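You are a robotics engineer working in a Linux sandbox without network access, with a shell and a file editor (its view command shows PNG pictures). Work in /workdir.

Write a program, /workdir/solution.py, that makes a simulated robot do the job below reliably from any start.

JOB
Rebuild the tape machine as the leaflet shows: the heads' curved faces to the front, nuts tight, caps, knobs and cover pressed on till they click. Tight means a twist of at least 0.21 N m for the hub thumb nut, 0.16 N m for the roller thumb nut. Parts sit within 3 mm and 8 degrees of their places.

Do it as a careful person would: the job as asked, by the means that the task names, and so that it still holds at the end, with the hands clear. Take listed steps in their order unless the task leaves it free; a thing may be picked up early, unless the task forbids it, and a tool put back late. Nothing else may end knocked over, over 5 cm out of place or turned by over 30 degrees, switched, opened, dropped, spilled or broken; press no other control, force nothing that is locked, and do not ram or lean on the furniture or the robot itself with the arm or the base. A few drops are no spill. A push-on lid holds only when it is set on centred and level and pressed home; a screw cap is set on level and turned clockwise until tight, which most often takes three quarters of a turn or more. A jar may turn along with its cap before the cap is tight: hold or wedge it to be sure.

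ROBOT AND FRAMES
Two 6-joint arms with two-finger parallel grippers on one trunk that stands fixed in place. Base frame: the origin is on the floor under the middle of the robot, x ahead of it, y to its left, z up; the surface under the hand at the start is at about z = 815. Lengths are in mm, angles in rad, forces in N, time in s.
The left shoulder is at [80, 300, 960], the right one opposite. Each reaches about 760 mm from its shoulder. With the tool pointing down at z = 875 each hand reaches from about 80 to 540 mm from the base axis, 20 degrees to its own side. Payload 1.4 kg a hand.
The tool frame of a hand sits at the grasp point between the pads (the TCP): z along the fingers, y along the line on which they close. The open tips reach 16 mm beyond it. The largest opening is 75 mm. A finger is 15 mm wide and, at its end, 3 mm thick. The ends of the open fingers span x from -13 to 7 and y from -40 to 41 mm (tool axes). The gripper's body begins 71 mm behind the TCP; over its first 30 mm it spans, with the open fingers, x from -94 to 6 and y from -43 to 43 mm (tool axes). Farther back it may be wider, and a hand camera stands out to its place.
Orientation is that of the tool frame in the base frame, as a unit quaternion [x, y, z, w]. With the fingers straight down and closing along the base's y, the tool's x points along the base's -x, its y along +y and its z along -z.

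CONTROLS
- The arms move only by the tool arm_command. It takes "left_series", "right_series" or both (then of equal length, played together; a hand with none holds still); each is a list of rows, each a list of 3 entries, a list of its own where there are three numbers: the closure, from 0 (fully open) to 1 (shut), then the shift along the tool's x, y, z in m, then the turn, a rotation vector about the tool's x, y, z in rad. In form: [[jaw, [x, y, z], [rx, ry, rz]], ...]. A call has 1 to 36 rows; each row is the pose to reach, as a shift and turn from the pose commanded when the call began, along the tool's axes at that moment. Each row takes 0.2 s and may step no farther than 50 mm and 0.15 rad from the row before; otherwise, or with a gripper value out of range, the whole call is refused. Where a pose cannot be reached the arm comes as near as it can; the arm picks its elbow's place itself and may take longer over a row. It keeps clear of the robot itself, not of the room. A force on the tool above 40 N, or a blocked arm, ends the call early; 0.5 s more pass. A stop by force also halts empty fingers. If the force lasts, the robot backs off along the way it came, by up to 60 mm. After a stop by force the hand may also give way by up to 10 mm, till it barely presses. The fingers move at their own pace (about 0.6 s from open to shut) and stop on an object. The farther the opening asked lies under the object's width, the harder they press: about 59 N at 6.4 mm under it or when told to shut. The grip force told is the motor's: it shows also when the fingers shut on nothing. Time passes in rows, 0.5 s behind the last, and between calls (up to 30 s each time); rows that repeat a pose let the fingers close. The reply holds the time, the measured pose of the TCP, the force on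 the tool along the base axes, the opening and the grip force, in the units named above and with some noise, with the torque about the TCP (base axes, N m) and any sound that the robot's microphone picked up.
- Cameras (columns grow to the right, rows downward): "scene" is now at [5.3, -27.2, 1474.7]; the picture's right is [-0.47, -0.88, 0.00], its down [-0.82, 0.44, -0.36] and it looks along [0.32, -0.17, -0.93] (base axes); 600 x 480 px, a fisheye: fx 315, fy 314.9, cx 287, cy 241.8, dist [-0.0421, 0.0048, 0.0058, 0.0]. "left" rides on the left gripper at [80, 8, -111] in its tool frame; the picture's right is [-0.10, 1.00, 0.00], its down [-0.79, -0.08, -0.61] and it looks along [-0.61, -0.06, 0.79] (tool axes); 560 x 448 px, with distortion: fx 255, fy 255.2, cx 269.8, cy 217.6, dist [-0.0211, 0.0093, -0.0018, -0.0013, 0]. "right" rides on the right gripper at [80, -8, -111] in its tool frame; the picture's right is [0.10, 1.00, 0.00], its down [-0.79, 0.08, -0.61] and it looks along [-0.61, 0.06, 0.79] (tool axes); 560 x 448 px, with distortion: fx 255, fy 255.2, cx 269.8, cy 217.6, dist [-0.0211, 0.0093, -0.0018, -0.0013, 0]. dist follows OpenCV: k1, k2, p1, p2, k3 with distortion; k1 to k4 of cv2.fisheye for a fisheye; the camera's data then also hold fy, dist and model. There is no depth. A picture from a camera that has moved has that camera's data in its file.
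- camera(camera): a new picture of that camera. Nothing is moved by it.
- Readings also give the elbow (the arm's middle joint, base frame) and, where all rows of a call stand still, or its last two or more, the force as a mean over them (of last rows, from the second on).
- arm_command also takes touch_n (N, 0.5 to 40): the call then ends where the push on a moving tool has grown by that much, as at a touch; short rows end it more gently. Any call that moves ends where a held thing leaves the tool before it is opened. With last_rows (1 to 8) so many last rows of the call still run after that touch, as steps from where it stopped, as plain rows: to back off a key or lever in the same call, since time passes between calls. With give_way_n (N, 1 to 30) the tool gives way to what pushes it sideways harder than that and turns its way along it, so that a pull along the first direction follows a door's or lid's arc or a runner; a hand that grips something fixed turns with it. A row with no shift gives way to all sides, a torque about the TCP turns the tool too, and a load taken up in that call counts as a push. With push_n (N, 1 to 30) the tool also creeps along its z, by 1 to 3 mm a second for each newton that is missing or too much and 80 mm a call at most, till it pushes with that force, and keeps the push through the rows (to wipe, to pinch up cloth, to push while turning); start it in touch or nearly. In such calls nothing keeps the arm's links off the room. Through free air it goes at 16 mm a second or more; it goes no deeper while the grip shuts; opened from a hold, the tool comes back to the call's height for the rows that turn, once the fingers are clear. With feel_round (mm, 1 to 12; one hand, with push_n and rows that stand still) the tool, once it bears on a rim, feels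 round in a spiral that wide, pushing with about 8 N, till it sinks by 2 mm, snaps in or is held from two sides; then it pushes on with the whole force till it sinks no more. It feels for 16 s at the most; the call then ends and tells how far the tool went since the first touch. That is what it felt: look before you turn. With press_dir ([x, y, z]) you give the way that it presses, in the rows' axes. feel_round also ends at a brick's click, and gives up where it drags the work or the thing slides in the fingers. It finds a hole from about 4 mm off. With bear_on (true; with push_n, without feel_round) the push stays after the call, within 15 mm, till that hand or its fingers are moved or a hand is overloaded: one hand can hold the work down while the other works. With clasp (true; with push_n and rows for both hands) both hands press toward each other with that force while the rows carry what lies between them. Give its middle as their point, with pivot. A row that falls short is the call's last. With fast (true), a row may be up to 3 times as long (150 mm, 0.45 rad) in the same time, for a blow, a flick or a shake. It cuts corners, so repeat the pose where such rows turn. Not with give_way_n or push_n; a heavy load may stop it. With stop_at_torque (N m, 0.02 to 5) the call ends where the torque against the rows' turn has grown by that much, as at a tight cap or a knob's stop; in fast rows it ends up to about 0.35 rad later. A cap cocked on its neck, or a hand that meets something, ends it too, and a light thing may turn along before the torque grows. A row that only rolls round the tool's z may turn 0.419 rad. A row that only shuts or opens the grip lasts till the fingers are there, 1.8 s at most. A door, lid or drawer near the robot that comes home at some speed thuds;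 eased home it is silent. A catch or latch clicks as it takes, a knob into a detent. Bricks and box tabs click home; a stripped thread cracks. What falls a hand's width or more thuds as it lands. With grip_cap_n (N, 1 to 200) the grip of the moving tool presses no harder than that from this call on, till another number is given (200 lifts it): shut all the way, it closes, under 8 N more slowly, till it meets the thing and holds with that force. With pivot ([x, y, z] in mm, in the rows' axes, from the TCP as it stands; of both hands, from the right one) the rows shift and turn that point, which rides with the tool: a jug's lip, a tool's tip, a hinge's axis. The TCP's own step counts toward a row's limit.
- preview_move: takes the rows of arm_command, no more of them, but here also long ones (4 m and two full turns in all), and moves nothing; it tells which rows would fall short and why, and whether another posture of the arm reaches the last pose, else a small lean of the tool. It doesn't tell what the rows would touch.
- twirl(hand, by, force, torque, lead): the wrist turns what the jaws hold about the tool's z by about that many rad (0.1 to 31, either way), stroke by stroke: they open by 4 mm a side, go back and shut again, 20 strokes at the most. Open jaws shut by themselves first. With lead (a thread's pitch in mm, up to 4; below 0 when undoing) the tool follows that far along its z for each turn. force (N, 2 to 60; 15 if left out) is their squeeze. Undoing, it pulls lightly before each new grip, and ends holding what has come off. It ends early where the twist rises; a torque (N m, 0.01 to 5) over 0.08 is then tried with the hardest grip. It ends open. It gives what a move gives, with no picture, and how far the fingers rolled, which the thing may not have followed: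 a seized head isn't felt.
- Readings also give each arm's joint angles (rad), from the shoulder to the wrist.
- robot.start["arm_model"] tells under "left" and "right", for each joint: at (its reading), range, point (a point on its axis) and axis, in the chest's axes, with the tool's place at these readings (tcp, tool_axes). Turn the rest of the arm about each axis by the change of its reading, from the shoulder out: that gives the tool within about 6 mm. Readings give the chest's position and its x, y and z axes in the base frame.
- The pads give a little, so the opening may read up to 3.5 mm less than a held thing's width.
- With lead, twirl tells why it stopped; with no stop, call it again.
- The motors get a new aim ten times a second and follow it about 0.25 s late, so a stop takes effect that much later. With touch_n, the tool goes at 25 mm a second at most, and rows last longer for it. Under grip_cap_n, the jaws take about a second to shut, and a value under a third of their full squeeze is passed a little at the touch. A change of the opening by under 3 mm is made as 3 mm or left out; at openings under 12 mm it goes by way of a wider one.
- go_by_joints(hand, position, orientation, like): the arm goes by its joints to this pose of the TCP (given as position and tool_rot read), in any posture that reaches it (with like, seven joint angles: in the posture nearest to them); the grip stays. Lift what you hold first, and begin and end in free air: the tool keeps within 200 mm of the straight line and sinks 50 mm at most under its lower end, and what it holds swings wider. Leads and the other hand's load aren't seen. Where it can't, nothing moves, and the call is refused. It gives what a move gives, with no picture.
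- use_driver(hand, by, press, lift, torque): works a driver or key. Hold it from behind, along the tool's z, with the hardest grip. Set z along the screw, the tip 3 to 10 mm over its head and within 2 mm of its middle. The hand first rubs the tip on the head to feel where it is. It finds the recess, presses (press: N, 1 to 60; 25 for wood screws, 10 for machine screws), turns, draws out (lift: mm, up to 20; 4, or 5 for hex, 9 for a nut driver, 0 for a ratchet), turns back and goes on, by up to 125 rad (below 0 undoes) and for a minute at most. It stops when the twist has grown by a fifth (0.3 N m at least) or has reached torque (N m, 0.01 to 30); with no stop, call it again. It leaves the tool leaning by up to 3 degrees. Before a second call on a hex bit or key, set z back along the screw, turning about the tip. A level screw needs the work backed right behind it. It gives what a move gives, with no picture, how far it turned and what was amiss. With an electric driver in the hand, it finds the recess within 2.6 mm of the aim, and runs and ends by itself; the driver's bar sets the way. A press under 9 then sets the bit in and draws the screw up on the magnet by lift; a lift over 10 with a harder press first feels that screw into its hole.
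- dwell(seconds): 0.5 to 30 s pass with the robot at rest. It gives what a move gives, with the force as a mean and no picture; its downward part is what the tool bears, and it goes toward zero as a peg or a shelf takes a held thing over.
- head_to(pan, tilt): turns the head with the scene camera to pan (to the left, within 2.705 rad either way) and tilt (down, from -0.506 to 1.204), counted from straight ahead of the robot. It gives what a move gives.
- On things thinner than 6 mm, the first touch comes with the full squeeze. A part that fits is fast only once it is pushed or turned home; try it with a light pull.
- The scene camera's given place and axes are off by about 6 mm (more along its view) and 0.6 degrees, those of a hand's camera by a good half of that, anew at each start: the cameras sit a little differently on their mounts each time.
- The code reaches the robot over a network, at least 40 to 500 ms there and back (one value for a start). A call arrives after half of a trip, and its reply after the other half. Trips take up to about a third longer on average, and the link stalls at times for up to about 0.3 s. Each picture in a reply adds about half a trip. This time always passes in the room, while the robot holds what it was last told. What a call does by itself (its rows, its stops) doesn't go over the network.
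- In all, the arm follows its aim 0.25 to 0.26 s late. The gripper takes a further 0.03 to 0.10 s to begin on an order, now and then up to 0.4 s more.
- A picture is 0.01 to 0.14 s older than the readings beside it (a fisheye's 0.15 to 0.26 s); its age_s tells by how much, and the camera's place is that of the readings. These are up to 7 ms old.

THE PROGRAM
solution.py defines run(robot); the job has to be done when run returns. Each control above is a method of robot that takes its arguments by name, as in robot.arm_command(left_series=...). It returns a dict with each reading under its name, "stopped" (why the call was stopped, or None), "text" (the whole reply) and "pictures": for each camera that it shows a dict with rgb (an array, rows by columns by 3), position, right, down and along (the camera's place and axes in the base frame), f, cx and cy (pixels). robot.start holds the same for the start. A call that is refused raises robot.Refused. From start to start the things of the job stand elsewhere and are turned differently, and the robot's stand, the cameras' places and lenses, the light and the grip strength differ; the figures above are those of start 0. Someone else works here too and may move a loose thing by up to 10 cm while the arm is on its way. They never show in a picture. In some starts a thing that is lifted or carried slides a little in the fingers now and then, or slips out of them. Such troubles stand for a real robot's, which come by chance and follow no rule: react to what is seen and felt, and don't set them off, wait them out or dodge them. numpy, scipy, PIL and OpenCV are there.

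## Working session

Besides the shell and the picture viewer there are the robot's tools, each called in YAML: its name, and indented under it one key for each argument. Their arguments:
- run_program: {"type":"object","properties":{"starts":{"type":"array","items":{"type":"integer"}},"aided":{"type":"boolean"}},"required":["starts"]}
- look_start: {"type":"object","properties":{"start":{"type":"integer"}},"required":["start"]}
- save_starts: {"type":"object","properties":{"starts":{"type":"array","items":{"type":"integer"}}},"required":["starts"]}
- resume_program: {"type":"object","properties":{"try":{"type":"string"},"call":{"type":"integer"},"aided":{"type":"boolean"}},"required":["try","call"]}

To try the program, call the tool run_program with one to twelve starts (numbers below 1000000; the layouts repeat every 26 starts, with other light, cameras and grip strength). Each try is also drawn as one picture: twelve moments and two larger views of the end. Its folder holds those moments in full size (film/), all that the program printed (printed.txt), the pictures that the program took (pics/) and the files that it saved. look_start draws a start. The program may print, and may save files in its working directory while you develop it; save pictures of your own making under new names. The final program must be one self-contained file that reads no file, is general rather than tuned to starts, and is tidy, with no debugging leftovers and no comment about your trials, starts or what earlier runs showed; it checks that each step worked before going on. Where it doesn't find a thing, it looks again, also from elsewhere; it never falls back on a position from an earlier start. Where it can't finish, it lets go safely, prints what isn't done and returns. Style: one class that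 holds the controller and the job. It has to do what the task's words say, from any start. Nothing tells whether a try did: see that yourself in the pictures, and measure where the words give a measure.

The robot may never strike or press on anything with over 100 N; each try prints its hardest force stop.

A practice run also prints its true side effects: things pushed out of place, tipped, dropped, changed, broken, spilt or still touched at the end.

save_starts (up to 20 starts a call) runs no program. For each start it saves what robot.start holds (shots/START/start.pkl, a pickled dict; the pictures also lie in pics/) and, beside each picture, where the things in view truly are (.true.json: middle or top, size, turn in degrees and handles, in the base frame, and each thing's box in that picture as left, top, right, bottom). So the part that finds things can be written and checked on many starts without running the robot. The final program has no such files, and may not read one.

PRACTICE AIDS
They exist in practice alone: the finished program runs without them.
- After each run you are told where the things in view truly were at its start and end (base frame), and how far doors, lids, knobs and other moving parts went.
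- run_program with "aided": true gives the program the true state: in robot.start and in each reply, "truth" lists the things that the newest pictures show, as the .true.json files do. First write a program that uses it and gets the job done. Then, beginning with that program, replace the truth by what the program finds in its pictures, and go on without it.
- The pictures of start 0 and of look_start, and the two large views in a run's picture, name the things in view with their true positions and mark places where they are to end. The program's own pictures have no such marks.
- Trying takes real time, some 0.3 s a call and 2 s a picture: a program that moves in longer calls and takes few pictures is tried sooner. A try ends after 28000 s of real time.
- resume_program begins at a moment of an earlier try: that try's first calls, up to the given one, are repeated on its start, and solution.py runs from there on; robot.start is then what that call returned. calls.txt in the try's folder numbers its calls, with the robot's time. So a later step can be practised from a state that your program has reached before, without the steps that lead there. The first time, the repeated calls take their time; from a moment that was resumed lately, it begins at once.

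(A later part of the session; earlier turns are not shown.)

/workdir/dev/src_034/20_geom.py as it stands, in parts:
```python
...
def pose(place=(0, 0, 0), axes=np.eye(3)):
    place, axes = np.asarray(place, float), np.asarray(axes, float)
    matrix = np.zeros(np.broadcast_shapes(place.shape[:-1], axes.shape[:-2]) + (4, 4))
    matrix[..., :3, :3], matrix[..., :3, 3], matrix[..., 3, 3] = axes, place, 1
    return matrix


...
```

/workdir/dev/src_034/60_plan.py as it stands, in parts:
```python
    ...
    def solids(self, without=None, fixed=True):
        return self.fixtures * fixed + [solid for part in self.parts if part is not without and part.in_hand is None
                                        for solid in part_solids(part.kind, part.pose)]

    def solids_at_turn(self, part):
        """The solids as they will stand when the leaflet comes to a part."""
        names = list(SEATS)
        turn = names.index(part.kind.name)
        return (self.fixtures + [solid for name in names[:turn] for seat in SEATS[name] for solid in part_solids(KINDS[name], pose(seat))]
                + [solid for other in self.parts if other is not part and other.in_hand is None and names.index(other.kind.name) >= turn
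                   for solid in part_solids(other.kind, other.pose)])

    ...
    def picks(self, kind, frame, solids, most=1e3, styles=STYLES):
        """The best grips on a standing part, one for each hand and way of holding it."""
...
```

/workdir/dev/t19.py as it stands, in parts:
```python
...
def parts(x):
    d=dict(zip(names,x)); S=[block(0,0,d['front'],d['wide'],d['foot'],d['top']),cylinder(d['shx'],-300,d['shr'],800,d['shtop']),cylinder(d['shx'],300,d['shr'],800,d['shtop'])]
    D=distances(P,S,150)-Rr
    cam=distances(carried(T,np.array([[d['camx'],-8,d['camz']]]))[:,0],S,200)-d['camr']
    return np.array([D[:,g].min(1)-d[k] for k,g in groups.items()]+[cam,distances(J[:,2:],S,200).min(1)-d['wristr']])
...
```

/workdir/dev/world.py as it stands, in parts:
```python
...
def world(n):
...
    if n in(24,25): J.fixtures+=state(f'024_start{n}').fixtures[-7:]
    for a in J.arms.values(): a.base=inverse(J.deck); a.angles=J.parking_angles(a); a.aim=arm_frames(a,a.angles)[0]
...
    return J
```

```bash
cd /workdir/dev; cat src/60_plan*
```

```text
    # ------------------------------------------------------------------------------------------------------ planning

    def solids(self, without=None, fixed=True):
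        return self.fixtures * fixed + [solid for part in self.parts if part is not without and part.in_hand is None
                                        for solid in part_solids(part.kind, part.pose)]

    def solids_at_turn(self, part):
        """The solids as they will stand when the leaflet comes to a part."""
        names = list(SEATS)
        turn = names.index(part.kind.name)
        return (self.fixtures + [solid for name in names[:turn] for seat in SEATS[name] for solid in part_solids(KINDS[name], pose(seat))]
                + [solid for other in self.parts if other is not part and other.in_hand is None and names.index(other.kind.name) >= turn
                   for solid in part_solids(other.kind, other.pose)])

    def reaches(self, places):
        """How far places are from each arm's foot, on the level."""
        return np.array([np.linalg.norm((places - carried(arm.base, arm.foot[None]))[:, :2], axis=1) for arm in self.arms.values()])

    def walls(self):
        return [solid for solid in self.fixtures if solid[7] > TABLE + 30 and solid[4] > 100]

    @staticmethod
    def clearance(arm, angles, opening, solids, load=None, most=12.0):
        """How near the arm, the hand and points that it carries come to any solid.  Fingertips may go nearer to tops."""
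        tools = true_tool(arm, angles)
        fingers = FINGER_POINTS[:, :3] + vectors(0, np.multiply.outer(opening, FINGER_POINTS[:, 3] / 2), 0)
        points = carried(tools, fingers) + np.outer(FINGER_POINTS[:, 2] > -1, 3 * UP)
        if load is not None:
            points = np.concatenate([points, carried(tools, load) + 3 * UP], -2)
        joints = carried(arm.base, arm_frames(arm, angles)[1])
        links = np.einsum("lj,njk->nlk", [[0, 1, 0, 0], [0, .6, .4, 0], [0, .3, .7, 0], [0, 0, 1, 0], [0, 0, 0, 1]], joints)
        gaps = distances(np.concatenate([carried(tools, HAND_BALLS[:, :3]), links], -2), solids, most + 45)
        return np.min([distances(points, solids, most).min(-1), (gaps - np.r_[HAND_BALLS[:, 3], [45] * 5]).min(-1),
                       body_room(arm, angles) - 1], 0)

    def rate(self, arm, tools, outs, openings, solids, limits=np.inf):
        """The cost of having the tool at poses and of leaving them by the ways out; endless where it is over the limits."""
        angles, away = angles_for(arm, tools), angles_for(arm, pose(outs) @ tools)
        room = np.minimum(joint_room(arm, angles), joint_room(arm, away))
        costs = (np.maximum(0.3 - room, 0) / 0.13) ** 2 + 2 * (1 + tools[:, 2, 2]) + 0.15 * angles[:, 5] ** 2
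        open_ = np.flatnonzero((room > 0.03) & (costs < limits))
        gaps, openings = np.zeros(len(tools)), np.broadcast_to(openings, len(tools))
        gaps[open_] = 12
        for share in (0.0, 1.0, 0.3, 0.6):
            if len(open_):
                way = angles[open_] + share * (away - angles)[open_]
                gaps[open_] = np.minimum(gaps[open_], self.clearance(arm, way, openings[open_], solids))
                open_ = open_[gaps[open_] > LEAST_GAP]
        return np.where(gaps > LEAST_GAP, costs + (np.maximum(7 - gaps, 0) / 2.2) ** 2, np.inf)

    def picks(self, kind, frame, solids, most=1e3, styles=STYLES):
        """The best grips on a standing part, one for each hand and way of holding it."""
        heading, pitch = (a.ravel() for a in np.meshgrid(HEADINGS, PITCHES))
        sides = np.round(heading / (np.pi / 2), 2) % 4 * bool(kind.box)
        middle, best = frame[:3, 3] + kind.height / 2 * UP, {}
        for style in styles:
            limit = min([pick.cost + RELAY_COST for pick in best.values()] + [most])
            if style.cost > limit - 3:
                break
            tools, outs, widths, firm = holds(kind, heading, pitch, style)
            openings = widths + style.spare + 3 * (sides % 1 > 0)
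            extra = np.where(firm & (openings <= FULL_OPENING), style.cost + 3 * (sides % 1 > 0), np.inf)
            tools_there, outs = frame @ tools, outs @ frame[:3, :3].T
            for arm in self.arms.values():
                blind = ~unblocked(middle, (tools_there @ arm.mount)[:, :3, 3] + outs, self.walls())
                costs = self.rate(arm, tools_there, outs, openings, solids, limit - extra) + extra + 2 * blind
                for i in np.flatnonzero(costs < limit):
                    key = (arm.hand, sides[i], pitch[i], style.lean, style.shift, style.shallow)
                    if key not in best or costs[i] < best[key].cost:
                        best[key] = Record(arm=arm, cost=costs[i], hold=tools[i], out=outs[i], width=widths[i], blind=blind[i],
                                           opening=openings[i], shift=style.shift, weak=style.shallow or abs(style.shift) == 1,
                                           square=sides[i] % 1 == 0 and style.lean == 0)
        return sorted(best.values(), key=lambda pick: pick.cost)

    def best_put(self, arm, hold, width, frames, rise, solids, extra=0.0):
        """Of a part's possible poses, the one that a hand with this hold sets it in best."""
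        costs = self.rate(arm, frames @ hold, np.tile(rise * UP, (len(frames), 1)), width + 6, solids) + extra
        return Record(cost=costs.min(), frame=frames[np.argmin(costs)])

    def best_seating(self, arm, hold, width, kind, seat, solids):
        if kind is not kind.upright:
            return Record(cost=0 if abs((inverse(kind.attitude) @ hold)[2, 1]) < 0.1 else np.inf)
        yaws = {"head cover": [0, np.pi]}.get(kind.name, [0] if kind.box else HEADINGS)
        grazing = (max(0.0, pitch_of(hold) - 0.4) / 0.16) ** 2
        return self.best_put(arm, hold, width, seat @ pose(axes=about(2, yaws)), entry_height(seat) + 8, solids, grazing)

    def direct_move(self, picks, kind, seat, solids):
        """The cheapest of the grips that let a part be seated as it is held."""
        best = Record(cost=np.inf, pick=None, direct=True)
        for pick in picks:
            if pick.square and pick.cost < best.cost:
                cost = pick.cost + 9 * pick.weak + self.best_seating(pick.arm, pick.hold, pick.width, kind, seat, solids).cost
                if cost < best.cost:
                    best = Record(cost=cost, pick=pick, direct=True)
        return best

    def free_spots(self, radius, solids, near, panel=True, count=12):
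        """The best places on the table, and on the panel, to stand something of a radius on."""
        spots = np.vstack([plan_grid((-240, -440), (160, 441), 20, TABLE).reshape(-1, 3)]
                          + [plan_grid((-100, -170), (105, 171), 10, 0.0).reshape(-1, 3)] * panel)
        room = distances(spots + 2.5 * UP, [solid for solid in solids if solid[7] > 2 or TABLE < solid[7] < 0], 70)
        room = np.minimum(room, np.where(spots[:, 2] == 0, (DECK_HALF - (0, 12) - np.abs(spots[:, :2])).min(1) + 12,
                                         distances(spots + 5 * UP, self.fixtures[:1], 200) - 30)) - min(radius, 30)
        unseen = np.vstack([self.spots[~self.surveyed], 1e4 * UP])
        room[~self.on_table(spots, 80) | (spots[:, 2] < 0) & (cKDTree(unseen).query(spots)[0] < 40 + radius)] = 0
        reaches = self.reaches(spots)
        costs = (np.maximum((reaches.max(0) if panel else reaches.min(0)) - 440, 0) / 40 + np.maximum(30 - room, 0) / 6
                 + (spots[:, 2] < 0) + np.linalg.norm(spots - near, axis=1) / 300)
        chosen = []
        for i in np.argsort(costs):
            if room[i] > 12 and len(chosen) < count and all(np.linalg.norm(spots[i] - other) > 280 / count ** 0.5 for other in chosen):
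                chosen.append(spots[i])
        return np.reshape(chosen, (-1, 3))

    def waiting_places(self, part, seat, panel=True, raker=None):
        """Poses from which a part is easily taken to its seat, or by a given hand as a rake, and what that costs."""
        kind, solids = part.kind, self.solids(without=part)
        spots = self.free_spots((kind.box or [kind.radius])[0] + 3, solids, seat[:3, 3], panel, 70 if kind.upright is COVER else 12)
        frames = pose(spots[:, None], about(2, HEADINGS[::2 if raker else 6] if kind.box else [0.0])).reshape(-1, 4, 4)
        hulls, low = carried(frames, part_hull(kind)), frames[:, 2, 3] < 0
        gaps = [distances(hulls + 2.5 * UP, [solid for solid in solids if solid[7] > level + 2]).min(1) for level in (TABLE, 0)]
        frames = frames[np.where(low, gaps[0] > 8, (gaps[1] > 8) & (np.abs(hulls[..., :2]) < DECK_HALF - (0, 13)).all((1, 2)))]
        if not len(frames):
            raise Trouble(f"there is no room to stand the {kind.name}")
        if raker:
            plain = np.min([self.rake_costs(raker, frames, solids, pitch) for pitch in (0.0, 0.4)], (0, 2))
            far = 40 + self.reaches(frames[:, :3, 3])[HANDS.index(raker.hand)] / 10
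            return frames, np.min([self.rake_costs(raker, frames, solids).min(1), 12 + plain, far], 0)
        onward = []
        for frame in frames:
            picks = self.picks(kind, frame, solids, styles=STYLES[:1])
            onward.append(min(self.direct_move(picks, kind, seat, solids).cost, 14 + picks[0].cost if picks else 30) + 0.5 * (frame[2, 3] < 0))
        turns = pose(axes=about(2, (0, 0.26, -0.26) if kind.box else HEADINGS[::2]))
        return (frames[:, None] @ turns).reshape(-1, 4, 4), np.repeat(onward, len(turns))

    def relay_move(self, part, picks, seat, **options):
        """The cheapest of the grips that let a part be stood in a waiting place."""
        best, solids = Record(cost=np.inf, pick=None, direct=False), self.solids(without=part)
        frames, onward = self.waiting_places(part, seat, **options)
        for pick in picks[:20]:
            if pick.cost + onward.min() < best.cost:
                put = self.best_put(pick.arm, pick.hold, pick.width, frames, part.kind.height + 10, solids, onward)
                if pick.cost + put.cost < best.cost:
                    best = Record(cost=pick.cost + put.cost, pick=pick, direct=False, frame=put.frame)
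        return best

    def plan_move(self, part, seat):
        """The grip for a part's next move: to its seat, or to a place from which it can be taken there better."""
        solids = self.solids(without=part)
        picks = self.picks(part.kind, part.pose, solids)
        plan, detour = self.direct_move(picks, part.kind, seat, solids), RELAY_COST * (1 + part.moves)
        if picks and picks[0].cost + detour + 2 < plan.cost:
            relay = self.relay_move(part, picks, seat)
            if relay.cost + detour < plan.cost:
                return relay
        return plan

    @staticmethod
    def climb(arm, path, height, gaps_at):
        """Lengthen a path of joint angles till the tool is at a height, each step as clear of things as can be."""
        for _ in range(50):
            tool = true_tool(arm, path[-1])
            if tool[2, 3] >= height:
                break
            trials = angles_for(arm, pose(CLIMB_STEPS[:, :3]) @ tool @ from_twist(CLIMB_STEPS * (0, 0, 0, 1, 1, 1)))
            scores = (CLIMB_STEPS[:, 2] - 25 * np.abs(CLIMB_STEPS[:, 3:]).sum(1)
                      - 100 * np.maximum(0.1 - joint_room(arm, trials), 0))
            if np.argmax(scores) or gaps_at(trials[:1])[0] < 10:
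                scores += 2 * np.minimum(gaps_at(trials), 10)
            path.append(trials[np.argmax(scores)])

    def travel(self, arm, goal):
        """Take the tool to a pose through free air.  It comes from above, which leaves the joints the same lag each time."""
        solids, opening, load = self.solids(), max(arm.jaw, arm.opening), self.load_points(arm)

        def gaps_at(angles):
            return self.clearance(arm, np.asarray(angles), opening, solids, load, 22)

        up, down, best = [arm_angles(arm, arm.aim)], [angles_for(arm, goal)], (-np.inf, None)
        self.climb(arm, down, goal[2, 3] + 12, gaps_at)
        for height in (-10, 50, 80, 105, 130, 160, 200, 250):
            for way in (up, down):
                self.climb(arm, way, height, gaps_at)
            crossing = np.linspace(up[-1], down[-1], 40)
            places, gaps = true_tool(arm, crossing)[:, :3, 3], gaps_at(crossing)
            wanted = np.min([np.minimum(gaps[end] - 1 + 0.2 * np.linalg.norm((places - places[end])[:, :2], axis=1), 20)
                             for end in (0, -1)], 0)
            score = min((gaps - wanted).min(), 0) + 100 * min(gaps.min() - min(gaps[0], gaps[-1], 3), 0)
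            if score > best[0]:
                best = (score, np.vstack([up, crossing, down[::-1]]))
            if score == 0:
                break
        path = best[1]
        gaps = gaps_at(path)
        if gaps.min() < min(gaps[0], gaps[-1], 1.5) - 1.5:
            raise Trouble("there is no free way for the hand")
        arm.offset, arm.fell_short = np.eye(4), False
        self.follow(arm, path, np.clip(2.2 * gaps, 10, 45))
        if arm.fell_short or np.linalg.norm((arm.aim - arm.reading)[:3, 3]) > 12:
            arm.aim = arm.told = arm.reading
            self.move_straight(arm, goal, 12)

    def use(self, arm):
        self.working = arm
        for other in self.arms.values():
            if other is not arm:
                self.park(other)

    def park(self, arm):
        goal = self.parking_angles(arm)
        if np.abs(arm.angles - goal).max() > 0.1:
            self.travel(arm, true_tool(arm, goal))
```

```bash
cd /workdir/dev; cat src/55_see*
```

```text
    # ------------------------------------------------------------------------------------------- what is on the table

    @staticmethod
    def sought(part):
        """Whether a part is told by its colours.  Those on the machine, and those known to have fallen, go by their edges."""
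        return part.in_hand is None and part.seat is None and part.pose[2, 3] < TABLE + 30 and (part.suspect or part.kind is part.kind.upright)

    def blockers(self, view):
        """All that may hide a loose part in a picture."""
        solids = [solid for solid in self.fixtures if solid[7] > TABLE] + [
            solid for part in self.parts if part.in_hand is None and not self.sought(part) for solid in part_solids(part.kind, part.pose)]
        for arm in self.arms.values():
            joints = carried(arm.base, arm_frames(arm, arm.angles)[1])
            hand = carried(self.tool(arm), np.array([(-20, 0, -25), (-45, 0, -90), (60, 0, -115)], float))
            for x, y, z in np.vstack([*np.linspace(joints[:-1], joints[1:], 4), hand]):
                if np.linalg.norm((x, y, z) - view.pose[:3, 3]) > 220 or arm is not view.arm:
                    solids.append(block(x, y, 60, 60, z - 55, z + 55))
        return solids

    def observe(self, view):
        """Bring the list of things on the table up to date with a picture.  Returns those that it shows."""
        if not read_colours(view, self.table, self.blockers(view)):
            return []
        eye, reach, shown = view.pose[:3, 3], view.focal[0] * (4.0 if view.fisheye else 2.2), []
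        ranges = np.linalg.norm(self.spots - eye, axis=1)
        clear = (sample(view.depth, project(view, self.spots + 10 * UP)) > ranges - 10) & (ranges < reach)
        self.sharpness = np.maximum(self.sharpness, clear * view.focal[0] / ranges)
        self.surveyed |= self.sharpness > 0.25
        loose = [part for part in self.parts if self.sought(part)]
        fallen = [shape for kind in KINDS.values() if kind in self.lost and self.wanted(kind) for shape in FALLEN[kind]]
        for matches in find_parts(view, self.spots[ranges < reach], [*KINDS.values(), *fallen]):
            best = max(matches, key=lambda match: match.score)
            gaps = [apart(part, best) for part in loose]
            part = loose[np.argmin(gaps)] if min(gaps, default=1) < 1 else new_part(best.kind, best.pose, bool(self.lost))
            matches = matches if part.suspect else matches[:len(KINDS)]
            for match in matches:
                match.share = match.score > 0.3 * best.score and self.fit_standing(view, part, match.pose, (3, 3, 1, 0.15), match.kind).share
                match.worth = max(match.score / best.score, 0) + 1.5 * match.share
            matches.sort(key=lambda match: match.worth)
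            known = part in self.parts and part.kind.upright is matches[-1].kind.upright
            if matches[-1].share < (0.3 if known else 0.5) or part in shown or not self.on_table(best.pose[None, :3, 3], 20)[0]:
                continue
            shown.append(part)
            if part not in self.parts:
                self.parts.append(part)
            distance = np.linalg.norm(best.pose[:3, 3] - eye)
            sharpness = best.shown / best.whole * view.focal[0] / distance
            by_kind = {match.kind.upright: match for match in matches}
            for kind, match in by_kind.items():
                part.votes[kind] = part.votes.get(kind, 0) + sharpness ** 3 * match.worth
            match = by_kind[max(by_kind, key=lambda kind: part.votes[kind] * (1 if self.wanted(kind) else 0.75))]
            sharpness *= (best.shown / best.whole) ** 2 * (1 if view.located or distance < 260 else 0.3)
            if sharpness > 0.6 * part.sharpness or match.kind.upright is not part.kind.upright:
                part.kind, part.pose, part.sharpness = match.kind, match.pose, max(sharpness, part.sharpness)
        for part in loose:
            distance = np.linalg.norm(part.pose[:3, 3] - eye)
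            if part not in shown and view.focal[0] / distance > min(0.7, part.sharpness):
                spots = project(view, carried(part.pose, FACES[part.kind][:, :3]))
                visible = sample(view.open.astype(np.float32), spots) > 0.9
                if visible.mean() > 0.5 and sample(view.explained, spots)[visible].mean() > 0.8:
                    self.forget(part, lost=False)
        return shown

    def wanted(self, kind):
        """How many parts of a kind have still to be fitted."""
        return COUNTS[kind.name] - sum(part.kind is kind.upright and part.seated for part in self.parts)

    def forget(self, part, *frames, lost=True):
        """Give up a part's place; all round it, and round other poses, wants looking at again.  What is lost may have fallen."""
        if lost:
            self.lost.add(part.kind.upright)
        self.parts = [other for other in self.parts if other is not part]
        for frame in frames or [part.pose]:
            self.sharpness[np.linalg.norm((self.spots - frame[:3, 3])[:, :2], axis=1) < 150] = 0

    def survey_with_head(self):
        for arm in self.arms.values():
            self.park(arm)
        views = [self.look_with_head(np.arctan2(*self.deck[1::-1, 3]) / 2 + pan, 0.95) for pan in (-0.45, 0.45, 0)]
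        for view in views:
            self.locate(view, np.diag([8] * 3 + [0.015] * 3) ** 2)
        if self.spots is None:
            readable = [view for view in views if read_colours(view, self.table, self.blockers(view))]
            self.table, solids = find_furnishings(readable, self.shelf)
            self.fixtures += solids
            spots = plan_grid((-400, -800), (500, 800), 4, TABLE).reshape(-1, 3)
            spots = spots[self.on_table(spots, 6) & (self.reaches(spots).min(0) < 800)]
            self.spots = spots[distances(spots + 10 * UP, self.fixtures, 8) > 4]
            self.sharpness, self.surveyed = np.zeros(len(self.spots)), np.zeros(len(self.spots), bool)
            self.bare_panel = panel_tones(views[-1])
        for view in views:
            self.observe(view)
        return views[-1]

    def search_panel(self, view, kind):
        """Look closely for a lost part where the panel has changed since the start and no known part stands."""
        change = panel_tones(view) - self.bare_panel
        change = cv2.GaussianBlur(np.linalg.norm(change - np.median(change, (0, 1)), axis=-1), (0, 0), 2.5)
        known = outlines(view, [carried(part.pose, part_hull(part.kind)) for part in self.parts if part.in_hand is None], 3)
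        change[sample(known, project(view, PANEL_GRID)) > 0] = 0
        while change.max() > 0.25 and len(self.loose_parts(kind)) < self.wanted(kind):
            near = np.linalg.norm(PANEL_GRID - PANEL_GRID.reshape(-1, 3)[np.argmax(change)], axis=-1) < 2 * kind.radius + 10
            part = new_part(kind, pose(np.average(PANEL_GRID[near], 0, change[near] ** 2) * (1, 1, 0)), True)
            say('  panel',change.max().round(2),part.pose[:2,3].round()) #DBG
            self.parts.append(part)
            if self.examine(part) < 0.55:
                self.parts.remove(part)
            change[near] = 0

    def in_doubt(self, part):
        return part.suspect and part.kind.upright in self.lost and part.seat is None

    def examine(self, part):
        """Tell from close pictures how a part lies that may have fallen.  Returns the share of its edges that shows."""
        kind, rounds = part.kind.upright, []
        guesses = [(shape, axes) for shape in (kind, *FALLEN[kind]) for axes in about(2, np.arange(12 if shape.box else 1) * np.pi / 6)]
        for _ in range(3):
            view = self.look_at(part)
            if self.sought(part):
                self.observe(view)
            if part not in self.parts or part.kind.upright is not kind:
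                return 0.0
            spreads, places = (4, 4, np.clip(view.doubt[2], 0.4, 3.0), 0.15), part.pose[:3, 3] + 6 * NEIGHBOURS
            rounds.append([max((self.fit_standing(view, part, pose(place, axes), spreads, shape) for place in places),
                               key=lambda fit: fit.merit) for shape, axes in guesses])
            best = np.argmax(np.sum([[fit.merit for fit in fits] for fits in rounds], 0) * [1 + 0.1 * (shape is kind) for shape, _ in guesses])
            fit = max((fits[best] for fits in rounds), key=lambda fit: fit.merit)
            part.kind, part.pose = guesses[best][0], pose((*fit.pose[:2, 3], part.pose[2, 3]), fit.pose[:3, :3])
            say('  examine',view.call,view.located,kind.name,part.kind.attitude[2,:3].round().astype(int),part.pose[:3,3].round(),heading_of(part.pose).round(1),rounds[-1][best].hits,rounds[-1][best].seen,self.check(part)) #DBG
        part.suspect, part.sharpness = False, max(part.sharpness, 0.6)
        return np.mean(sorted(fits[best].share for fits in rounds)[1:])

    def on_table(self, points, margin):
        """Whether points lie a margin in from the table's edges; an edge that the shelf hides needs none."""
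        x, y, yaw, deep, wide = self.table[:5]
        inside = ((deep, wide) - np.abs((points - (x, y, 0)) @ about(2, yaw))[..., :2]).min(-1)
        return inside > margin * (distances(points * (1, 1, 0), [self.shelf], 30) > 20)

    def viewpoints(self, arm):
        """Joint angles at which a hand stands in free air with its camera looking down."""
        if arm.viewpoints is None:
            swing, bend, rise, pitch, yaw, roll = np.random.default_rng(0).uniform(
                (-1.1, 0, 0.1, -0.5, -0.5, -1.95), (1.1, 1, 0.9, 1.1, 0.5, 1.95), (9000, 6)).T
            elbow = 0.45 + 1.7 * bend ** 2
            angles = vectors(swing, np.pi / 2 - rise - elbow / 2, elbow, rise - elbow / 2 - np.pi / 2 - pitch, yaw, roll)
            tools = true_tool(arm, angles)
            angles = angles[(joint_room(arm, angles) > 0.08) & (arm.side * carried(self.deck, tools[:, :3, 3])[:, 1] > -120)
                            & (tools[:, 2, 3] > 65) & (tools[:, 2, 3] < 330) & ((tools @ arm.mount)[:, 2, 2] < -0.35)]
            arm.viewpoints = angles[self.clearance(arm, angles, FULL_OPENING, self.fixtures, most=40) > 22][:2500]
        return arm.viewpoints

    def look_for(self, points, wanted=0.0, arms=None):
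        """Take the picture that adds most to the sharpness, in pixels per mm, with which points have been seen."""
        options = []
        for arm in arms or self.arms.values():
            angles, view, load = self.viewpoints(arm), arm.last_view, self.load_points(arm)
            opening = arm.opening if arm.load else FULL_OPENING
            cameras = self.camera_pose(arm, angles, arm.errors)
            eyes, lens = cameras[:, None, :3, 3], Record(**{**vars(view), "pose": np.eye(4)})
            lens.hidden = outlines(lens, [carried(inverse(arm.mount), body) for body in gripper_bodies(opening) + [load] * bool(arm.load)], 15)
            lens.hidden[:20] = lens.hidden[:, :20] = lens.hidden[:, -20:] = 1
            seen = in_sight(lens, carried(inverse(cameras), points)) & unblocked(points, eyes, self.walls(), 4)
            sharpness = np.minimum(view.focal[0] / np.linalg.norm(points - eyes, axis=-1), 1.2) * unit(eyes - points)[..., 2] ** 0.3
            gains = (seen * np.maximum(sharpness - wanted, 0)).sum(1)
            gains *= 1 + 0.3 * in_sight(lens, carried(inverse(cameras), DECK_CORNERS)).mean(1) + 0.1 * (arm is self.working)
            best = np.argsort(-gains)[:300]
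            best = best[np.argmax(self.clearance(arm, angles[best], opening, self.solids(), load, 20) > 15)]
            options.append((gains[best], arm, best))
        _, arm, index = max(options, key=lambda option: option[0])
        angles, arm.viewpoints = arm.viewpoints[index], np.delete(arm.viewpoints, index, 0)
        self.use(arm)
        arm.jaw = 0 if arm.load else FULL_OPENING
        self.travel(arm, true_tool(arm, angles))
        return self.look(arm)

    def survey_with_hands(self):
        """Look once at what has been seen worst."""
        urgent = np.flatnonzero(self.sharpness < 0.2)
        chosen = np.r_[urgent[::1 + len(urgent) // 250], np.arange(0, len(self.spots), 1 + len(self.spots) // 150)]
        self.observe(self.look_for(self.spots[chosen] + 12 * UP, self.sharpness[chosen]))

    def look_at(self, part, arm=None):
        return self.look_for(carried(part.pose, part_hull(part.kind)[::5] * (1, 1, 0.5) + part.kind.height / 2 * UP), arms=arm and [arm])

    def loose_parts(self, *kinds):
        """The parts of some kinds that are still to be fitted: first those that are or were in hand, then the best seen."""
        return sorted((part for part in self.parts if part.kind.upright in kinds and not part.seated),
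                      key=lambda part: (part.in_hand is None, not part.handled, -part.sharpness))

    def take_stock(self, *kinds):
        """Look about till enough parts of these kinds are known.  Things of which there are too many are looked at first."""
        inspected = []
        for attempt in range(40):
            missing = [kind.name for kind in kinds if len(self.loose_parts(kind)) < self.wanted(kind)]
            if not missing:
                return
            say('  search',missing,attempt,(self.sharpness<0.2).sum()) #DBG
            doubtful = [part for part in self.loose_parts(*KINDS.values()) if part not in inspected and part.seat is None
                        and len(self.loose_parts(part.kind.upright)) > self.wanted(part.kind)]
            if attempt % 13 == (0 if len(kinds) == 1 else 12):
                if attempt:
                    self.sharpness *= 0.3
                    self.lost.update(KINDS[name] for name in missing)
                view = self.survey_with_head()
                for kind in kinds:
                    if kind in self.lost:
                        self.search_panel(view, kind)
            elif doubtful:
                inspected.append(min(doubtful, key=lambda part: part.sharpness))
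                self.observe(self.look_at(inspected[-1]))
            else:
                self.survey_with_hands()
        if not all(self.loose_parts(kind) for kind in kinds):
            raise Trouble(f"no {missing[0]} was found")
```

```bash
cd /workdir/dev; grep -n -A22 "^def machine_solids" src/40_models.py; grep -n -A14 "^def rake_hold" src/40_models.py; grep -n -A22 "^def rake_stances" src/40_models.py; grep -n -A8 "^def apart" src/*.py | cut -d- -f3-; cat h.sh e10.py; ls ../runs | tail -26 | tr '\n' ' '
```

```text
51:def machine_solids():
52-    """The case, its keys, the head plate, the meters, the tabs that fix it to the table, and the posts."""
53-    return ([block(0, 0, 125, 200, TABLE, 1), block(-126, -93, 5, 63, -36, -24), block(-40, 0, 17, 50, 0, 4),
54-             block(60, 0, 17.5, 57.5, 0, 4)] + [block(130, y, 11, 16, TABLE, TABLE + 4) for y in (120, -120)]
55-            + [cylinder(*place, radius, 0, height) for places, radius, height in POSTS for place in places])
56-
57-
58-def part_solids(kind, frame):
59-    x, y, z = frame[:3, 3]
60-    if kind.box:
61-        return [block(x, y, *kind.box, z, z + kind.height, heading_of(frame))]
62-    return [cylinder(x, y, kind.radius, z, z + kind.height)]
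63-
64-
65-def part_hull(kind):
66-    """Points round a part's foot and top."""
67-    if kind.box:
68-        steps = np.linspace(-1, 1, 11)
69-        rim = np.vstack([vectors(*pair, 0) for s in (1, -1) for pair in ((steps, s), (s, steps))]) * (*kind.box, 0)
70-    else:
71-        rim = circle(20) * kind.radius
72-    return np.vstack([rim, rim + kind.height * UP])
73-
265:def rake_hold(pitch, point=(0, 35, 24)):
266-    """The tool's pose on the head cover when that is held by one end, to serve as a rake."""
267-    return pose(point, tool_axes(np.pi / 2, pitch)) @ pose(-PAD)
268-
269-
270-def rake_stances(kind, leans=np.arange(-3, 4) * 0.12, asides=(0, 6, -6, 12, -12), least=4):
271-    """Poses of the cover, hanging just over the table, whose lower end pushes along x at the origin; and their costs."""
272-    quarter, tilt, lean, aside = (a.ravel() for a in np.meshgrid(np.arange(4) * np.pi / 2, np.arange(-3, 5) * 0.11, leans, asides))
273-    frames = pose(axes=about(2, quarter) @ about(1, lean) @ about(0, np.pi / 2 + tilt))
274-    points = carried(frames, vectors(*np.meshgrid(np.linspace(-1, 1, 7) * COVER.box[0], np.arange(7) * 5 - COVER.box[1],
275-                                                  np.linspace(0, COVER.height, 7))).reshape(-1, 3))
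276-    lowest = points[..., 2].min(1)
277-    heights = points[..., 2] - lowest[:, None] + RAKE_GAP
278-    front, low = np.where(heights < kind.height + 3, points[..., 0], -np.inf).max(1), heights < 11
279-    left, right = (np.where(low, side * points[..., 1], -np.inf).max(1) for side in (1, -1))
270:def rake_stances(kind, leans=np.arange(-3, 4) * 0.12, asides=(0, 6, -6, 12, -12), least=4):
271-    """Poses of the cover, hanging just over the table, whose lower end pushes along x at the origin; and their costs."""
272-    quarter, tilt, lean, aside = (a.ravel() for a in np.meshgrid(np.arange(4) * np.pi / 2, np.arange(-3, 5) * 0.11, leans, asides))
273-    frames = pose(axes=about(2, quarter) @ about(1, lean) @ about(0, np.pi / 2 + tilt))
274-    points = carried(frames, vectors(*np.meshgrid(np.linspace(-1, 1, 7) * COVER.box[0], np.arange(7) * 5 - COVER.box[1],
275-                                                  np.linspace(0, COVER.height, 7))).reshape(-1, 3))
276-    lowest = points[..., 2].min(1)
277-    heights = points[..., 2] - lowest[:, None] + RAKE_GAP
278-    front, low = np.where(heights < kind.height + 3, points[..., 0], -np.inf).max(1), heights < 11
279-    left, right = (np.where(low, side * points[..., 1], -np.inf).max(1) for side in (1, -1))
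280-    overhang, margin = front - np.where(low, points[..., 0], -np.inf).max(1), (left + right) / 2 - np.abs(aside)
281-    costs = (tilt / 0.3) ** 2 + (lean / 0.3) ** 2 + (overhang / 5) ** 2 + (np.maximum(17 - margin, 0) / 7) ** 2
282-    return (pose(vectors(-front, aside + (right - left) / 2, RAKE_GAP - lowest)) @ frames)[margin > least], costs[margin > least]
283-
284-
285-def entry_height(seat):
286-    """How far above its seat a part's foot comes clear of what it is set over."""
287-    if np.abs(seat[:2, 3] - (-40, 0)).max() < 1 and seat[2, 3] == 0:
288-        return 28.0
289-    return max(height for places, _, height in POSTS for place in places if np.hypot(*(seat[:2, 3] - place)) < 8) - seat[2, 3]
290-
291-
292-def top_level(touches):
src/40_models.py:116:def apart(first, second):
    """Under 1 where two sightings lie so near that they must be of one thing."""
    small, large = sorted((first, second), key=lambda thing: thing.kind.radius)
    outside = distances(small.pose[:3, 3] + 7 * UP, part_solids(large.kind, large.pose))
    return min(np.linalg.norm((small.pose - large.pose)[:3, 3]) / 26, 0.5 + outside / 12)


def head_front(across):
    """The x of a head's curved face."""
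grep -vE "settle|measure|search|REAL|down|grip |held|touch|swung${3:-}" ../runs/$1/out.txt | sed "s/np.float64//g;s/array//g;s/capstan //;s/: the arm would meet the robot's body;/ BODY/;s/[()]//g;s/  */ /g" | cut -c1-125 | head -${2:-40}
def experiment(robot):
    global print,LIMIT
    real=print; print=lambda *a:None; LIMIT=1100
    J=TapeMachineJob(robot); set_layout(J,robot); J.get_ready(); say('READY',robot.t,J.layout[0],report(J))
    J.clear_awkward_parts(); dump(J,'ready'); left=[(p.kind.name,p.pose[:2,3].round().tolist()) for p in J.parts if not p.handy]
    for a in J.arms.values(): J.park(a)
    J.look_with_head(np.arctan2(*J.deck[1::-1,3]),1.0); say('END',robot.t,left); real(left)
031_start90 031_start99 032_start106 032_start132 032_start2 032_start28 032_start54 032_start80 033_start106 033_start132 033_start2 033_start28 033_start54 033_start80 034_start200 034_start201 034_start202 034_start203 034_start204 034_start205 034_start206 034_start207 034_start208 034_start209 034_start210 034_start211 
```

```bash
cd /workdir/dev; grep -E "== push|lowered|pushed|now|TROUBLE|SHORT" ../runs/033_start106/out.txt | sed "s/np.float64//g;s/array//g;s/[()]//g;s/  */ /g" | cut -c1-140 | head -14; echo; grep -E "== push|lowered|pushed|now|TROUBLE|SHORT" ../runs/033_start80/out.txt | sed "s/np.float64//g;s/array//g;s/[()]//g;s/  */ /g" | cut -c1-140 | head -9; cat t61.py; ls ../runs/034_start210/pics | tail -8 | tr '\n' ' '
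```

```text
== push capstan sleeve 123.9 41 [-156. 141.] 'right', -1.25, False, [0., 1.], 90.0, 14, 2.2, [-0., 0., 1.]
== push capstan sleeve 150.3 47 [-156. 141.] 'right', -1.25, False, [0., 1.], 90.0, 22, 2.2, [-0., 0., 1.]
== push capstan sleeve 177.6 55 [-156. 141.] 'right', -1.25, True, [0., 1.], 90.0, 31, 2.2, [ 0., -0., 1.]
 lowered [-0.16 -1.41 -1.65] [ 0.2 -0.1 0.6]
 pushed 0.0 [-0.39 0.72 0.95] [ 0.6 1.2 -0.1]
 pushed 31.666666666666668 [0.5 1.5 0.34] [-0.2 -3.4 -0.5]
 pushed 63.333333333333336 [ 0.47 1.42 -0.73] [-0.6 -3.2 0.2]
 pushed 95.0 [ 0.45 27.87 0.2 ] [-0.9 -6.7 0. ]
 now True capstan sleeve [-160. 197.] T[ 4. -2. 0.] 0
== push capstan sleeve 234.7 70 [-158. 193.] 'right', -1.28, True, [0., 1.], 45.0, 13, 1.9, [ 0., -0., 1.]
 lowered [-0. -1.87 -2.66] [0.6 2.6 0.4]
 pushed 0.0 [-0.02 0.74 0.41] [ 0.7 -0.3 1. ]
 pushed 25.0 [-0.24 13.99 1.87] [ 0.4 -4.6 -0.4]
 now True capstan sleeve [-159. 199.] T[ 3. -4. 0.] 0

== push capstan sleeve 100.5 30 [-156. 142.] 'right', -1.25, False, [0., 1.], 90.0, 12, 1.1, [-0. , 0.12, 0.99]
== push capstan sleeve 180.5 44 [-156. 142.] 'right', -1.25, False, [0., 1.], 90.0, 12, 1.2, [-0. , 0.12, 0.99]
== push capstan sleeve 223.9 54 [-156. 142.] 'right', -1.25, False, [0., 1.], 90.0, 12, 1.2, [-0. , 0.12, 0.99]
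== push capstan sleeve 257.2 60 [-156. 142.] 'right', -1.25, False, [0., 1.], 90.0, 18, 1.2, [-0. , 0.12, 0.99]
== push capstan sleeve 285.1 68 [-156. 142.] 'right', -1.25, True, [0., 1.], 90.0, 30, 1.9, [ 0., -0., 1.]
 lowered [-0.65 0.28 -1.18] [-0.5 0.3 1.4]
 pushed 0.0 [ 0.22 0.93 -0.11] [ 0. -0.6 -0.5]
 pushed 31.666666666666668 [-0.94 1.12 1.31] [ 0.3 -2.5 -0.2]
 pushed 63.333333333333336 [1.2 1.71 0.41] [ 0.1 -2.3 -1.1]
from lib import *
import sys
run=sys.argv[1]; V=run_views(run); ims=[]
for c in map(int,sys.argv[2:]):
    im=V[c].image[::-1,::-1].copy() if V[c].hand else V[c].image.copy(); im=np.ascontiguousarray(im.astype(np.uint8)); cv2.putText(im,str(c),(2,14),0,.5,(255,255,0),1); ims.append(im)
save('m.png',grid(ims,min(len(ims),3) if len(ims)!=4 else 2))
057_left.json 057_left.png 061_left.json 061_left.png 068_left.json 068_left.png 071_left.json 071_left.png 
```

```bash
cd /workdir/dev; cat world.py t94.py | cut -c1-260; cat > t104.py <<'E'
from world import *
J=world(2); S=sol
print([(p.kind.name[:9],p.pose[:2,3].round().tolist()) for p in J.parts if p.pose[1,3]>130 and p.pose[0,3]<0])
sl=[p for p in J.parts if p.kind.name=='capstan sleeve'][0]
g=min((p for p in J.parts if p is not sl),key=lambda p:np.linalg.norm((p.pose-sl.pose)[:3,3]))
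print('guide',[(round(k.cost,1),k.arm.hand) for k in J.picks(g.kind,g.pose,J.solids(without=g))[:1]])
for drop in (0,1):
    if drop: J.parts.remove(g)
    out=[]
    for y in range(220,320,10):
        sl.pose[1,3]=y; k=J.picks(sl.kind,sl.pose,J.solids_at_turn(sl)); out.append((y,round(k[0].cost,1) if k else None))
    print(drop,out)
E
OMP_NUM_THREADS=1 python3 t104.py 2>&1 | sed "s/np.float64//g;s/[()]//g"
```

```text
"""a job that knows the true layout, without any robot motion"""
import fake,lib
from fake import *
lib.say=fake.say=lambda *a:None
def world(n):
    F=Fake(n); J=TapeMachineJob(F); J.deck=F.deck; J.fixtures=list(F.fix); J.shelf=[s for s in J.fixtures if s[4]==420][0]; J.table=block(140,0,355,670,TABLE-100,TABLE)
    if n in(24,25): J.fixtures+=state(f'024_start{n}').fixtures[-7:]
    for a in J.arms.values(): a.base=inverse(J.deck); a.angles=J.parking_angles(a); a.aim=arm_frames(a,a.angles)[0]
    J.parts=[new_part(p.kind,p.pose) for p in F.parts]; J.spots=plan_grid((-200,-600),(400,600),20,TABLE).reshape(-1,3); J.sharpness=np.ones(len(J.spots)); J.surveyed=J.sharpness>0; J.working=J.arms['left']
    return J
from lib import *
import time,sys
for s in sys.argv[1:]:
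    J=state(f'032_start{s}')
    from t102 import shelf_of; J.fixtures[J.fixtures.index(J.shelf)]=J.shelf=shelf_of(f"032_start{s}")
    p=[p for p in J.parts if p.kind.name=='capstan sleeve'][0]; p.pose=pose((-156,142,TABLE)); print(s,round(J.shelf[0]+163,1))
    J.parts=[q for q in J.parts if q is p or q.kind is COVER or np.linalg.norm((q.pose-p.pose)[:3,3])>130 and not (q.pose[0,3]<-130 and abs(q.pose[1,3])<200)]
    for f in (0,2,4):
        p.failures=f; t=time.time(); b=J.best_push(p)
        print('  ',f,b and (b.arm.hand,pitch_of(b.hold).round(2),b.way,b.length,round(b.score),b.gap.round(1),b.frame[:3,3].round(1),b.frame[:3,1].round(2),(b.frame@b.hold)[:3,0].round(2),body_room(b.arm,angles_for(b.arm,b.frame@b.hold)).round(1)),round(time.t
        if b: break
    for y in (230,250,280):
        k=J.picks(p.kind,pose((-156,y,TABLE)),J.solids(without=p)); print('   pick',y,k and round(k[0].cost,1),end='')
    print()
    for y in (190,210,230):
        p.pose=pose((-156,y,TABLE)); p.failures=0; b=J.best_push(p); print('   at',y,b and (b.arm.hand,pitch_of(b.hold).round(2),b.way.round(2),b.length,round(b.score),b.gap.round(1),b.frame[:3,3].round(1)))
Traceback most recent call last:
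  File "/workdir/dev/t104.py", line 2, in <module>
    J=world2; S=sol
                  ^^^
NameError: name 'sol' is not defined
```

```bash
cd /workdir/dev; sed -i 's/; S=sol//' t104.py; OMP_NUM_THREADS=1 python3 t104.py 2>&1 | sed "s/np.float64//g;s/[()]//g"
```

```text
['guide rol', [-141.0, 258.0], 'erase hea', [-119.0, 315.0], 'record he', [-64.0, 328.0], 'playback ', [-31.0, 218.0], 'capstan s', [-156.0, 139.0], 'roller ca', [-44.0, 423.0], 'level kno', [-132.0, 361.0]]
guide [0.4, 'left']
0 [220, 13.2, 230, 12.7, 240, 11.2, 250, 11.2, 260, 11.1, 270, 11.1, 280, 11.1, 290, 3.6, 300, 2.1, 310, 2.1]
1 [220, 8.5, 230, 6.1, 240, 3.3, 250, 2.9, 260, 2.2, 270, 2.2, 280, 2.2, 290, 2.2, 300, 2.1, 310, 2.1]
```

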